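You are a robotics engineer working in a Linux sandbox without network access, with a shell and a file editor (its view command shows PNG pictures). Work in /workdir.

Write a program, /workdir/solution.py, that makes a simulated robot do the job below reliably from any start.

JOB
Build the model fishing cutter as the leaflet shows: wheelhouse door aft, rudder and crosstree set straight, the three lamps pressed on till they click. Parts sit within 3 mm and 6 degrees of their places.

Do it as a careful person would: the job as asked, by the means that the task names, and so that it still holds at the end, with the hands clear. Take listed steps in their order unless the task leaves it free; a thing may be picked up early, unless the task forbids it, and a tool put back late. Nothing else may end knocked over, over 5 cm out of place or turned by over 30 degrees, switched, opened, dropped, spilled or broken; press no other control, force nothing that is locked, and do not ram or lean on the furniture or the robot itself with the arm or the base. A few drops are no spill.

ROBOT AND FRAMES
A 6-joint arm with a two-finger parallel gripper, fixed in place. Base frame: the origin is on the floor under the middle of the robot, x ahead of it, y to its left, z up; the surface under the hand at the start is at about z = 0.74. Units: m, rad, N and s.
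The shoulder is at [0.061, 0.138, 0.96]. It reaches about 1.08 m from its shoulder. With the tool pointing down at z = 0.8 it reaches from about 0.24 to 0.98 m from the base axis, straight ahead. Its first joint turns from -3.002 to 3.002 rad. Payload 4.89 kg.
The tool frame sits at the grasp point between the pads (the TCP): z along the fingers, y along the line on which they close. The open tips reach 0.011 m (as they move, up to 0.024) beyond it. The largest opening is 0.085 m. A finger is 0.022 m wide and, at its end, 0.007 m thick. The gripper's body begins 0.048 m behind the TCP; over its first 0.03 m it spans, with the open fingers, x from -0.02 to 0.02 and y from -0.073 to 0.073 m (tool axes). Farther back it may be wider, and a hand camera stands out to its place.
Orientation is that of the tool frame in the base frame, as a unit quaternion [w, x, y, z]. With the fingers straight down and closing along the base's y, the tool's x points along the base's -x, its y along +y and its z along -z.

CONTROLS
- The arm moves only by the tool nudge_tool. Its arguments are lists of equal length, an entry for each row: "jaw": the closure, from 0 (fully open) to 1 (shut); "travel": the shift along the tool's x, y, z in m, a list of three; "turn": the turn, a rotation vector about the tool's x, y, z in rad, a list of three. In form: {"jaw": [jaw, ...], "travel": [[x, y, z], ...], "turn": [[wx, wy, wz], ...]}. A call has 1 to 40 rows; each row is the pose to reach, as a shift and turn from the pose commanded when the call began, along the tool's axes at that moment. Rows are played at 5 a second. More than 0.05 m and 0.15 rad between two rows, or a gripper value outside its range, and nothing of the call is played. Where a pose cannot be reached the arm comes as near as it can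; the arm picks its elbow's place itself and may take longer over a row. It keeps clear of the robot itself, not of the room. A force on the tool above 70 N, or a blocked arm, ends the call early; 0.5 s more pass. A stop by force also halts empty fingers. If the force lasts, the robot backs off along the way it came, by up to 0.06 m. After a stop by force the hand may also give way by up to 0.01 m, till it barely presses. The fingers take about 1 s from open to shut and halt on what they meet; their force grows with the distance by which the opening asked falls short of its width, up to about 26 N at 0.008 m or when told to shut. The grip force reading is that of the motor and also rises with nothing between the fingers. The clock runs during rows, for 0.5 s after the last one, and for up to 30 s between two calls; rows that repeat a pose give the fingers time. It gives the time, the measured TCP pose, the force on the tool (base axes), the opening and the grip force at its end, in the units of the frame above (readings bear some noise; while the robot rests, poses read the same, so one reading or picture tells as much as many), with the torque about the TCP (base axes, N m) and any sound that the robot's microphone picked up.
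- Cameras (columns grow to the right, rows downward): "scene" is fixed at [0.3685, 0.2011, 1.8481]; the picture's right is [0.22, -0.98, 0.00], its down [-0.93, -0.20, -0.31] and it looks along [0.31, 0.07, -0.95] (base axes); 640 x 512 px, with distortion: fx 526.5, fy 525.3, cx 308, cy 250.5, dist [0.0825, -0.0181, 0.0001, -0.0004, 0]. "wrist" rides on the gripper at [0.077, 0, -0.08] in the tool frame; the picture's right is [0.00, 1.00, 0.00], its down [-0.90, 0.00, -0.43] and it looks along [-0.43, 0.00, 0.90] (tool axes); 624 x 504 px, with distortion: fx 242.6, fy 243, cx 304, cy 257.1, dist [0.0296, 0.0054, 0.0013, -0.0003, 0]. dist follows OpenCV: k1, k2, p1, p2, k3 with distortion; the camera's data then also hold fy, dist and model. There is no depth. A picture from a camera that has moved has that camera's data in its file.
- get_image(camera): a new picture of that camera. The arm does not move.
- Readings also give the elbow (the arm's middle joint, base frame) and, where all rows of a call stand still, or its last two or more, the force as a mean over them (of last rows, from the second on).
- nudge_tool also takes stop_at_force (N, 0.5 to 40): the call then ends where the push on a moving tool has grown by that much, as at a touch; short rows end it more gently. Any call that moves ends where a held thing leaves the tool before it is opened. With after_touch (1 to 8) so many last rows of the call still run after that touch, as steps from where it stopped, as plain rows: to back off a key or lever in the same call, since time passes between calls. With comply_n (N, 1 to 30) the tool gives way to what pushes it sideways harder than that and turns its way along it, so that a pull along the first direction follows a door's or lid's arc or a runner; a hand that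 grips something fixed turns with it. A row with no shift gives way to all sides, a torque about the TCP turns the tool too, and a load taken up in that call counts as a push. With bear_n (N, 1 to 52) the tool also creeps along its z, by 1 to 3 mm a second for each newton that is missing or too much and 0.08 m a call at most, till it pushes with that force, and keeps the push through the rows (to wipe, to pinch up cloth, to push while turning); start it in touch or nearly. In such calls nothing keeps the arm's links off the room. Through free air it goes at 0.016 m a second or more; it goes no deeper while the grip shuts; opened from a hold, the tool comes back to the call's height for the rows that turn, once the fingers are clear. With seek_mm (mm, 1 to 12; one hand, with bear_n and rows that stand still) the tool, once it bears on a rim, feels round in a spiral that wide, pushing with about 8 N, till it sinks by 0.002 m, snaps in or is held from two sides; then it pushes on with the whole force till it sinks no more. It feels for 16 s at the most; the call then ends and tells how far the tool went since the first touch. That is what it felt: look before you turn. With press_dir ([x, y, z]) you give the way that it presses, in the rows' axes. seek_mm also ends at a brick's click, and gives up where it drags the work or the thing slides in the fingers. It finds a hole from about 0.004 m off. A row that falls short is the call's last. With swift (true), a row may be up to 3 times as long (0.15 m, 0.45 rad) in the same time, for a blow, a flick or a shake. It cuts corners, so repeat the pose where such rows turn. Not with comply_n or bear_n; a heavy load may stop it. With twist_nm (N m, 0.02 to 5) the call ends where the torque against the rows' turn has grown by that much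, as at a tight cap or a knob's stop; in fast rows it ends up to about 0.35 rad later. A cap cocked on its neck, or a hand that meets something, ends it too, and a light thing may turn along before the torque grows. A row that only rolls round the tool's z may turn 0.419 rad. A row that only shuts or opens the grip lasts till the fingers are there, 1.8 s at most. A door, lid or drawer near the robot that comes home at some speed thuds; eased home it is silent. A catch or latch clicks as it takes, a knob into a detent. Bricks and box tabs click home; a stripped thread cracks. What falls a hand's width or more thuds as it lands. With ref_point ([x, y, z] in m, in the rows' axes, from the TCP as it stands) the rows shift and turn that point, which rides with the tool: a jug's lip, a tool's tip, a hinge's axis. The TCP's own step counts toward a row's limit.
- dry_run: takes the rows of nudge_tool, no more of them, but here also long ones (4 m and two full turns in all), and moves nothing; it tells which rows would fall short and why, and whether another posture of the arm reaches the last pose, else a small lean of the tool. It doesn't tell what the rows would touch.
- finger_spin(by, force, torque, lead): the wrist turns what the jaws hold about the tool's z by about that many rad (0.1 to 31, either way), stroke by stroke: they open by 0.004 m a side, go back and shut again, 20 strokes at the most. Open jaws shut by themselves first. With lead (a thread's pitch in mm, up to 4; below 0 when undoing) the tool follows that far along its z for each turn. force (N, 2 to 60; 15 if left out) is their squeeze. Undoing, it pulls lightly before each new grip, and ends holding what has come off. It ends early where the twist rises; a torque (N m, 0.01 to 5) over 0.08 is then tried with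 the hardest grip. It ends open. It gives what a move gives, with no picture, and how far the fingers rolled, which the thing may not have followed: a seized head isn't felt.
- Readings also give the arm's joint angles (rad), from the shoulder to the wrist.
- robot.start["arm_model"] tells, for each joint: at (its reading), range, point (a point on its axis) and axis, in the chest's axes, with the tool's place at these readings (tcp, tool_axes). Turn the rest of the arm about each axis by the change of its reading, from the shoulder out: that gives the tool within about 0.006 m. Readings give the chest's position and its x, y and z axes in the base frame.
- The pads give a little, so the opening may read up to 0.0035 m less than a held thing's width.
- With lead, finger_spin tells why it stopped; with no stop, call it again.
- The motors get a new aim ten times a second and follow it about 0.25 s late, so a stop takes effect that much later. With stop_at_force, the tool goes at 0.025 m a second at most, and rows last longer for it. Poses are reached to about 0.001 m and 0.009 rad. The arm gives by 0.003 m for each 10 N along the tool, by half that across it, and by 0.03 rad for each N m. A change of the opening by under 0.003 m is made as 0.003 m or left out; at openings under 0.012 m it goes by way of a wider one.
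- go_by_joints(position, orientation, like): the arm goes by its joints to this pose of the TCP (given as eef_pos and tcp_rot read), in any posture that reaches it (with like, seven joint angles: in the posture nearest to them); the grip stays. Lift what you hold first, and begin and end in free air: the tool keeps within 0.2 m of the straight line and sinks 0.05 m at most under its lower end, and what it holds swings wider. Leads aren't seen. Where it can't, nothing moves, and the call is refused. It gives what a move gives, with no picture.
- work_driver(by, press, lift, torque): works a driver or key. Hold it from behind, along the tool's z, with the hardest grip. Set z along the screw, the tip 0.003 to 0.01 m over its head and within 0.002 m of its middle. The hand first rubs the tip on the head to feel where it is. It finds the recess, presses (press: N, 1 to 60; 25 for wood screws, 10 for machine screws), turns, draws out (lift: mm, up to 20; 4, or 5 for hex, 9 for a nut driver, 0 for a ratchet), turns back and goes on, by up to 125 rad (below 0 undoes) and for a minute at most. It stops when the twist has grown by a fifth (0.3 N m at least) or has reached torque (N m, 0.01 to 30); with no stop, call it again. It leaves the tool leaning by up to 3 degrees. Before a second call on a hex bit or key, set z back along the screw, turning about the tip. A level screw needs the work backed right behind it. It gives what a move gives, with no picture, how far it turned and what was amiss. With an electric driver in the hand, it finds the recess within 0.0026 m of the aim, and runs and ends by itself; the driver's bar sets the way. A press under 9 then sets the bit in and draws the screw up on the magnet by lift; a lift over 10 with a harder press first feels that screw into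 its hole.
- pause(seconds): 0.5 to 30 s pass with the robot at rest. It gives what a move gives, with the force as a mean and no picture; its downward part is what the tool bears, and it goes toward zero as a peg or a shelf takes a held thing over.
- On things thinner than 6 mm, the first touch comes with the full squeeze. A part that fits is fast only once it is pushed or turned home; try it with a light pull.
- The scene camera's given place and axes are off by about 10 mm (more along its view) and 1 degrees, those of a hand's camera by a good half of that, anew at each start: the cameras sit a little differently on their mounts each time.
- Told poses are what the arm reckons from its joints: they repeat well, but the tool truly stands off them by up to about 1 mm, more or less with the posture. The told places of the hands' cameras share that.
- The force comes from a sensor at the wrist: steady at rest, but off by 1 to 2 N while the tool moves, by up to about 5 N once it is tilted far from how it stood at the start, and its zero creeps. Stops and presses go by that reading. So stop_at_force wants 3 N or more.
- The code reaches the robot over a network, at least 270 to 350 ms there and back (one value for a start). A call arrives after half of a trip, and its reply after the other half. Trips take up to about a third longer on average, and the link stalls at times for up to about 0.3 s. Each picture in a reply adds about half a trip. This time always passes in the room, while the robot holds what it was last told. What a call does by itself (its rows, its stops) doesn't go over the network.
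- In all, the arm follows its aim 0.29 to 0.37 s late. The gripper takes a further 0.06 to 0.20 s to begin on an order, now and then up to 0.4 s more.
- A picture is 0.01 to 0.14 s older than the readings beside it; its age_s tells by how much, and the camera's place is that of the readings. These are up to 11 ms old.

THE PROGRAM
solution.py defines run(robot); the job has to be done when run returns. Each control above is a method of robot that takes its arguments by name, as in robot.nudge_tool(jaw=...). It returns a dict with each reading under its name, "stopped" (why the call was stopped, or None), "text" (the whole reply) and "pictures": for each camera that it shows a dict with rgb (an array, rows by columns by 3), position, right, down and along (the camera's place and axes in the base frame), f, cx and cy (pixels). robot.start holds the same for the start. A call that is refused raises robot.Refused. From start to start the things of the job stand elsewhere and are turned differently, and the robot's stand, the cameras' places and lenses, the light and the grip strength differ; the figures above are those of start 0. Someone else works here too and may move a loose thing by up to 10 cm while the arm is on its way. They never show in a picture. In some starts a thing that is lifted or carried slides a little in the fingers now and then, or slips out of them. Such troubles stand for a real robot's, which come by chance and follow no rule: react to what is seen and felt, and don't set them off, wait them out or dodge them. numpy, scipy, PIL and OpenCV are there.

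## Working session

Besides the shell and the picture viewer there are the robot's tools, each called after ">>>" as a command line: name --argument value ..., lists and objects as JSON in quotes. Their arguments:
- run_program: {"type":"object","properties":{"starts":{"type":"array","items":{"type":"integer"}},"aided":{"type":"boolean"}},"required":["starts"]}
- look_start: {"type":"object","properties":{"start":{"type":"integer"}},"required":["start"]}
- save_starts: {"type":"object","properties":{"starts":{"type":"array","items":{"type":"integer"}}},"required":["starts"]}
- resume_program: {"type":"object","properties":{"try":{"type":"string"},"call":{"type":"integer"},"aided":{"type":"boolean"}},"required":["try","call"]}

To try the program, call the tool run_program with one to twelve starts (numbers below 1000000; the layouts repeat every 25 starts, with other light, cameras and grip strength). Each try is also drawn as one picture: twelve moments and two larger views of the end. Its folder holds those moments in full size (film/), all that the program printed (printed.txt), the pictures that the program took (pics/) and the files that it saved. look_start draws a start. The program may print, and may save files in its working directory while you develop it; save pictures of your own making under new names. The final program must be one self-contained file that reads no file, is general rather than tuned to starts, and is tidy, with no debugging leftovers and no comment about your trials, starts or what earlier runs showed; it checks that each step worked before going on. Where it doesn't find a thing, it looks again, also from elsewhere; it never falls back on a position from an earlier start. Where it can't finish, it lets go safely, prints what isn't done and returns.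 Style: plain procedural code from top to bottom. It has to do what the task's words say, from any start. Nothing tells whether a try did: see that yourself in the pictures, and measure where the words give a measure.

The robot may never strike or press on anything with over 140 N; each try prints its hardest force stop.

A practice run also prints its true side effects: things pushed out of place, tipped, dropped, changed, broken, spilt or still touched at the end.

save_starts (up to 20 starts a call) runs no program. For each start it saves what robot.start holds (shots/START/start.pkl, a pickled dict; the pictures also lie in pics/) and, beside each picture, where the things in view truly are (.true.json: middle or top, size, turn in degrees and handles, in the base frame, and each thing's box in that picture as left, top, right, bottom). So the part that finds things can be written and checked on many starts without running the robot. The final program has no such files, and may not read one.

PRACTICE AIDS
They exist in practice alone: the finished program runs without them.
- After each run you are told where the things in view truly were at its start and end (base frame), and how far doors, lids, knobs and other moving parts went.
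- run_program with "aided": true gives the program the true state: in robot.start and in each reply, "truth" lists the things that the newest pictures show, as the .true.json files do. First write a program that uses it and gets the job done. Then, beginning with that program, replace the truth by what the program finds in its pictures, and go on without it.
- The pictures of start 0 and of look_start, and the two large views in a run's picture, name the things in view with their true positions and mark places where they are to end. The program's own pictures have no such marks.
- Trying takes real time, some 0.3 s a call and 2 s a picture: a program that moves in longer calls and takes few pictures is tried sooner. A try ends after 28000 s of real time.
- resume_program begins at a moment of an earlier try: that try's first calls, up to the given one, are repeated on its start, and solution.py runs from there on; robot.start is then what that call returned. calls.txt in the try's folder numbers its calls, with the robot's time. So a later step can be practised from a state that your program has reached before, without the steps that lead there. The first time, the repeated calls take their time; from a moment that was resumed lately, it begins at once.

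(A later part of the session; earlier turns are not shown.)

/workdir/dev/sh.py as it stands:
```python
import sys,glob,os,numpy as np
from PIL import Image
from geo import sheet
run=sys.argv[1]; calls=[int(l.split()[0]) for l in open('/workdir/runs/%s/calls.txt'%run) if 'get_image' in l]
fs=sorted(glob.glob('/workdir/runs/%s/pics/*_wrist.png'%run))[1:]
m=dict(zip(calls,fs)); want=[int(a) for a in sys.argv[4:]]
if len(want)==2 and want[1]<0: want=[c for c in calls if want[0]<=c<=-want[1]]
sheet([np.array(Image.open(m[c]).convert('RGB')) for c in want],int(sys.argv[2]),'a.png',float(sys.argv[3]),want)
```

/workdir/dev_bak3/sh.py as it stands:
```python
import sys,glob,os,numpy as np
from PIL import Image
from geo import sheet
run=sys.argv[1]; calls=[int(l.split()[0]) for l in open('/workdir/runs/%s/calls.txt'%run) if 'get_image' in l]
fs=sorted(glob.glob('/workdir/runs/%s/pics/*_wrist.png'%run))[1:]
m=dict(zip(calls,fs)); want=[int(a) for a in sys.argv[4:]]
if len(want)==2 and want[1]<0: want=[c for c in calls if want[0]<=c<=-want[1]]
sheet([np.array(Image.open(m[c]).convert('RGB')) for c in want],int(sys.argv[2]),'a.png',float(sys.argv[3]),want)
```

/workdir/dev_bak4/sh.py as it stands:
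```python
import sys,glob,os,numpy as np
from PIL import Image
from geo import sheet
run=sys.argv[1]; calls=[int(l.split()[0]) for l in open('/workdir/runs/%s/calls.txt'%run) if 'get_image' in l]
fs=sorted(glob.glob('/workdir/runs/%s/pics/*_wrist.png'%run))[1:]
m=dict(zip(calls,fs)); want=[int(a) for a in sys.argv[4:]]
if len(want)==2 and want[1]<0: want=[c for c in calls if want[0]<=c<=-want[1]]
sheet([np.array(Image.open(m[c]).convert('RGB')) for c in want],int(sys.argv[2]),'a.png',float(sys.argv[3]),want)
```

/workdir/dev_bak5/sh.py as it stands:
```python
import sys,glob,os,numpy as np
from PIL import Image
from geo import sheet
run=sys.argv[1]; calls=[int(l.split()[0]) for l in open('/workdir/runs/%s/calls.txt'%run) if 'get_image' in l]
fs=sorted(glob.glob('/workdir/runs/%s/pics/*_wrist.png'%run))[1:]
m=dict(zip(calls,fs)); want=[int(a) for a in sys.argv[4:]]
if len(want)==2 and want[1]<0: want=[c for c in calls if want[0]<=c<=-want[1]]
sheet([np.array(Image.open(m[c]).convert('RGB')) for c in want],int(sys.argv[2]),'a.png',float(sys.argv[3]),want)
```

View /workdir/v/b.png

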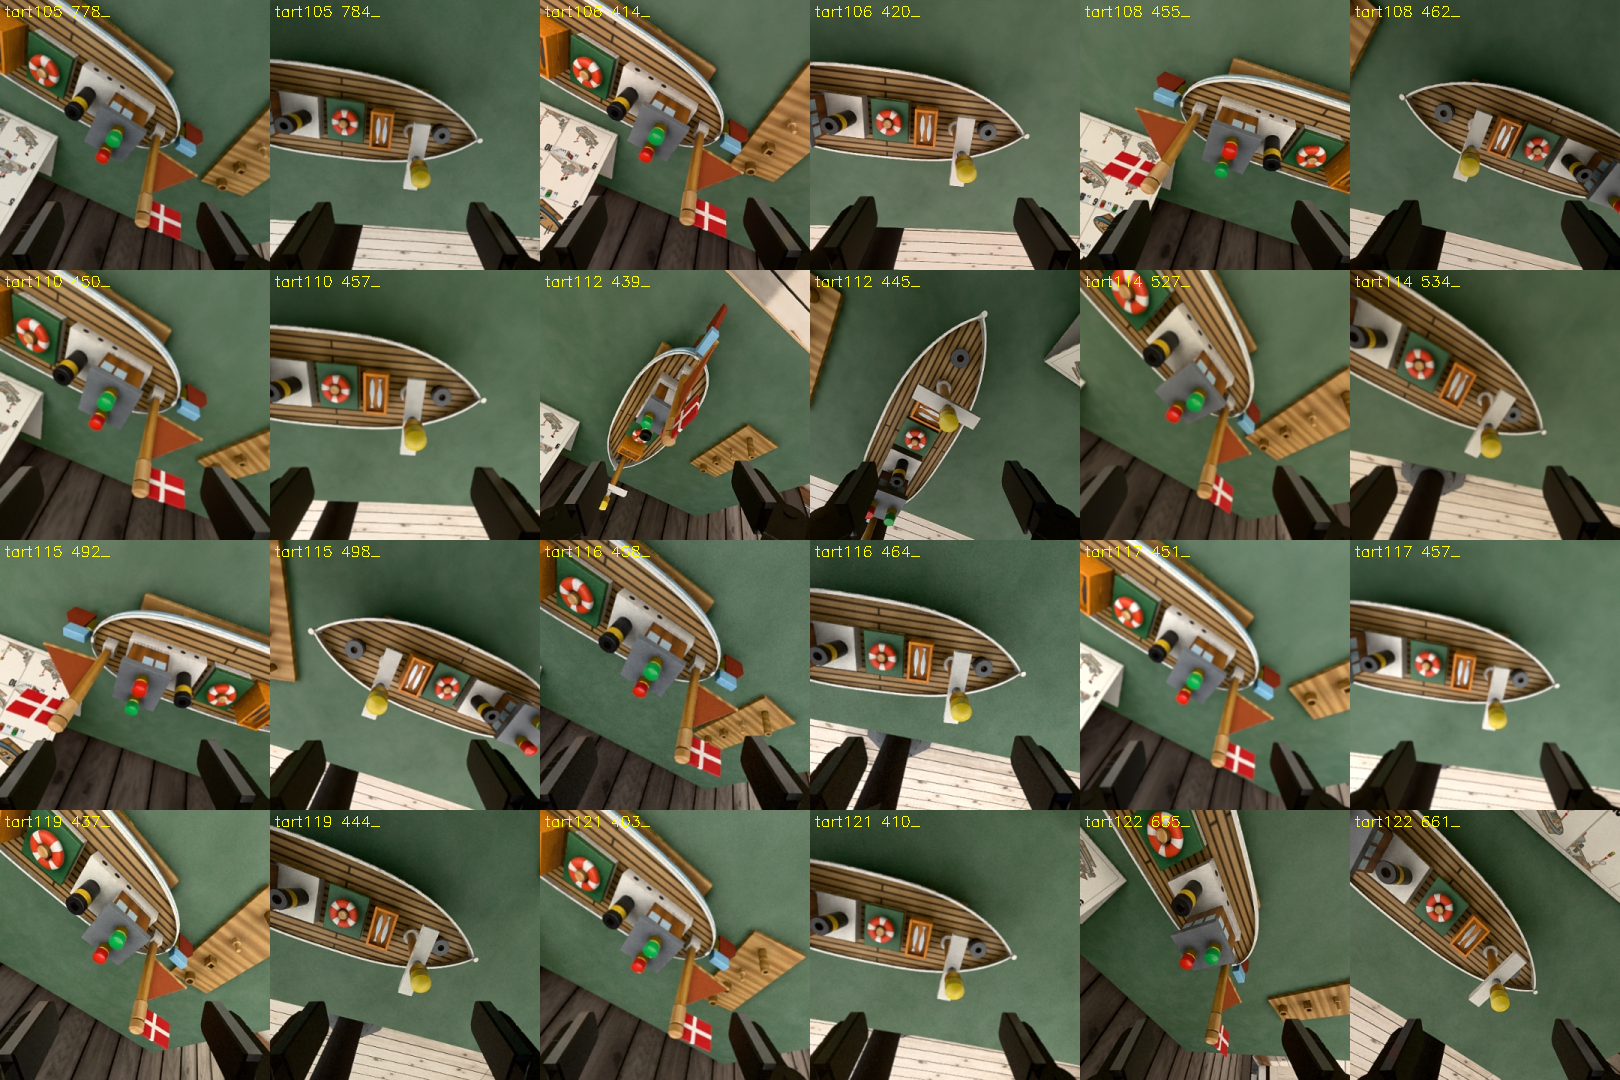

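View /workdir/v/a.png

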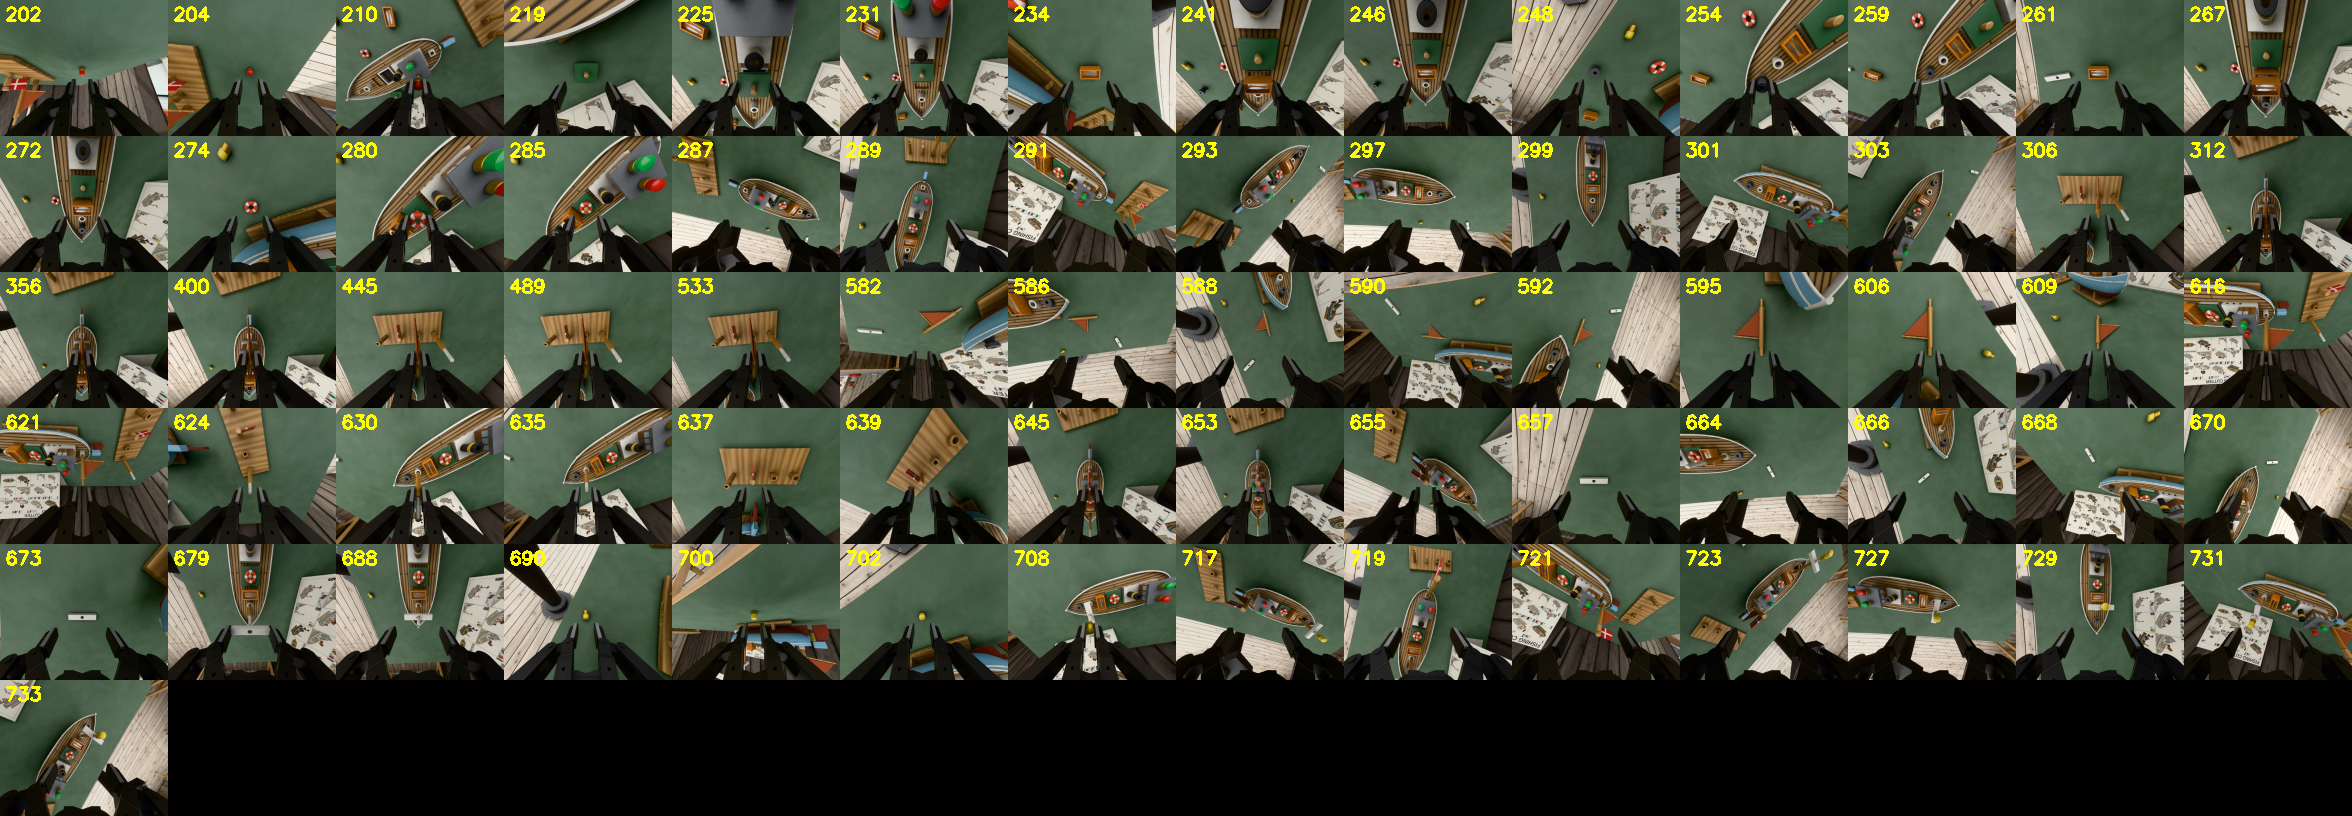

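```bash
cd /workdir; cmp solution.py dev/final_v4.py && echo same; python -c "import ast;ast.parse(open('solution.py').read());print('parses')"; wc -l solution.py; grep -n "open(\|truth\|imwrite\|np.save" solution.py | head; cd dev; python sh.py 037_start122 12 0.33 300 -614
```

```text
same
parses
1901 solution.py
```

View /workdir/v/a.png

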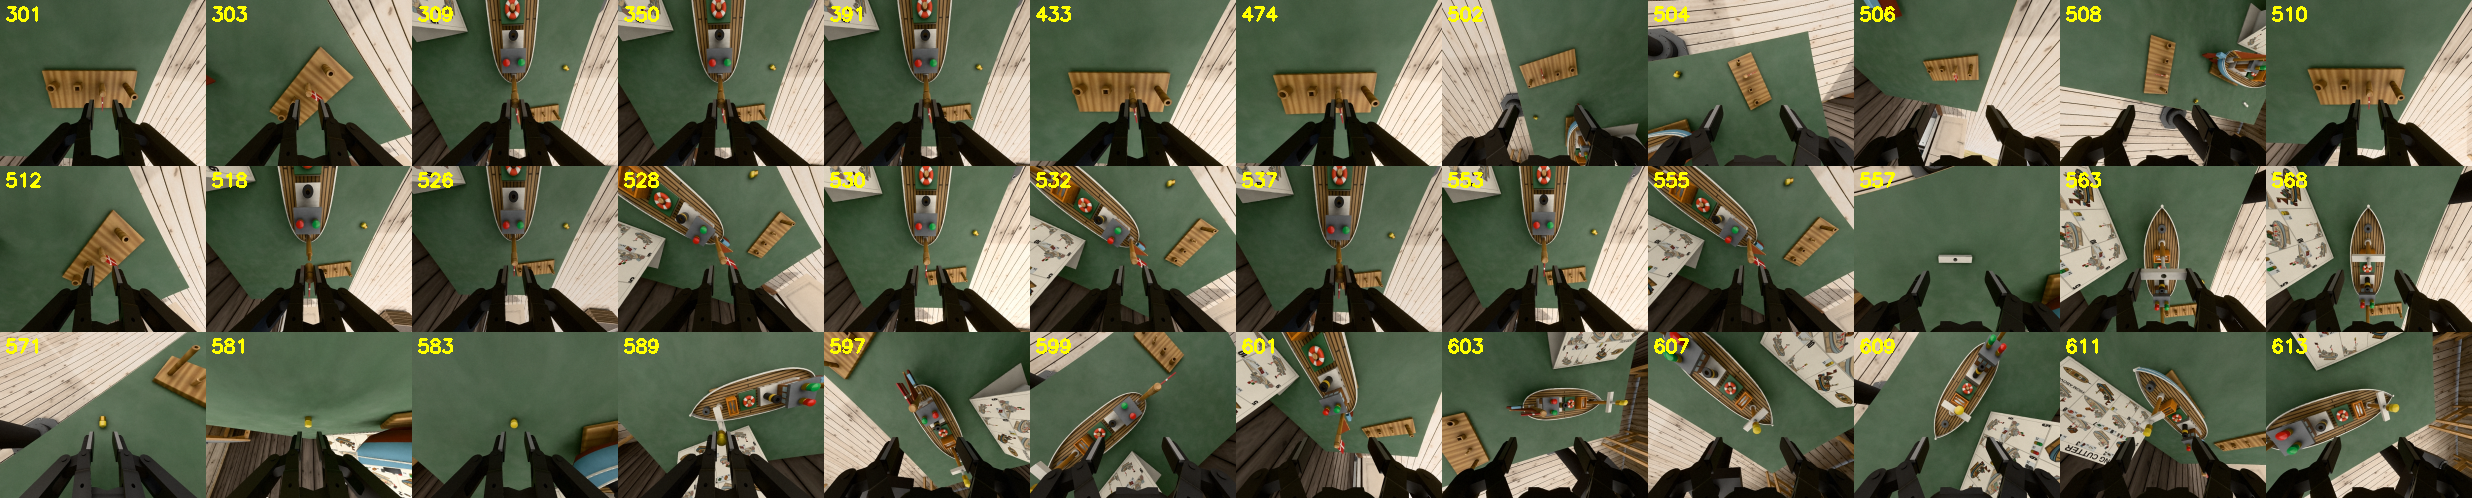

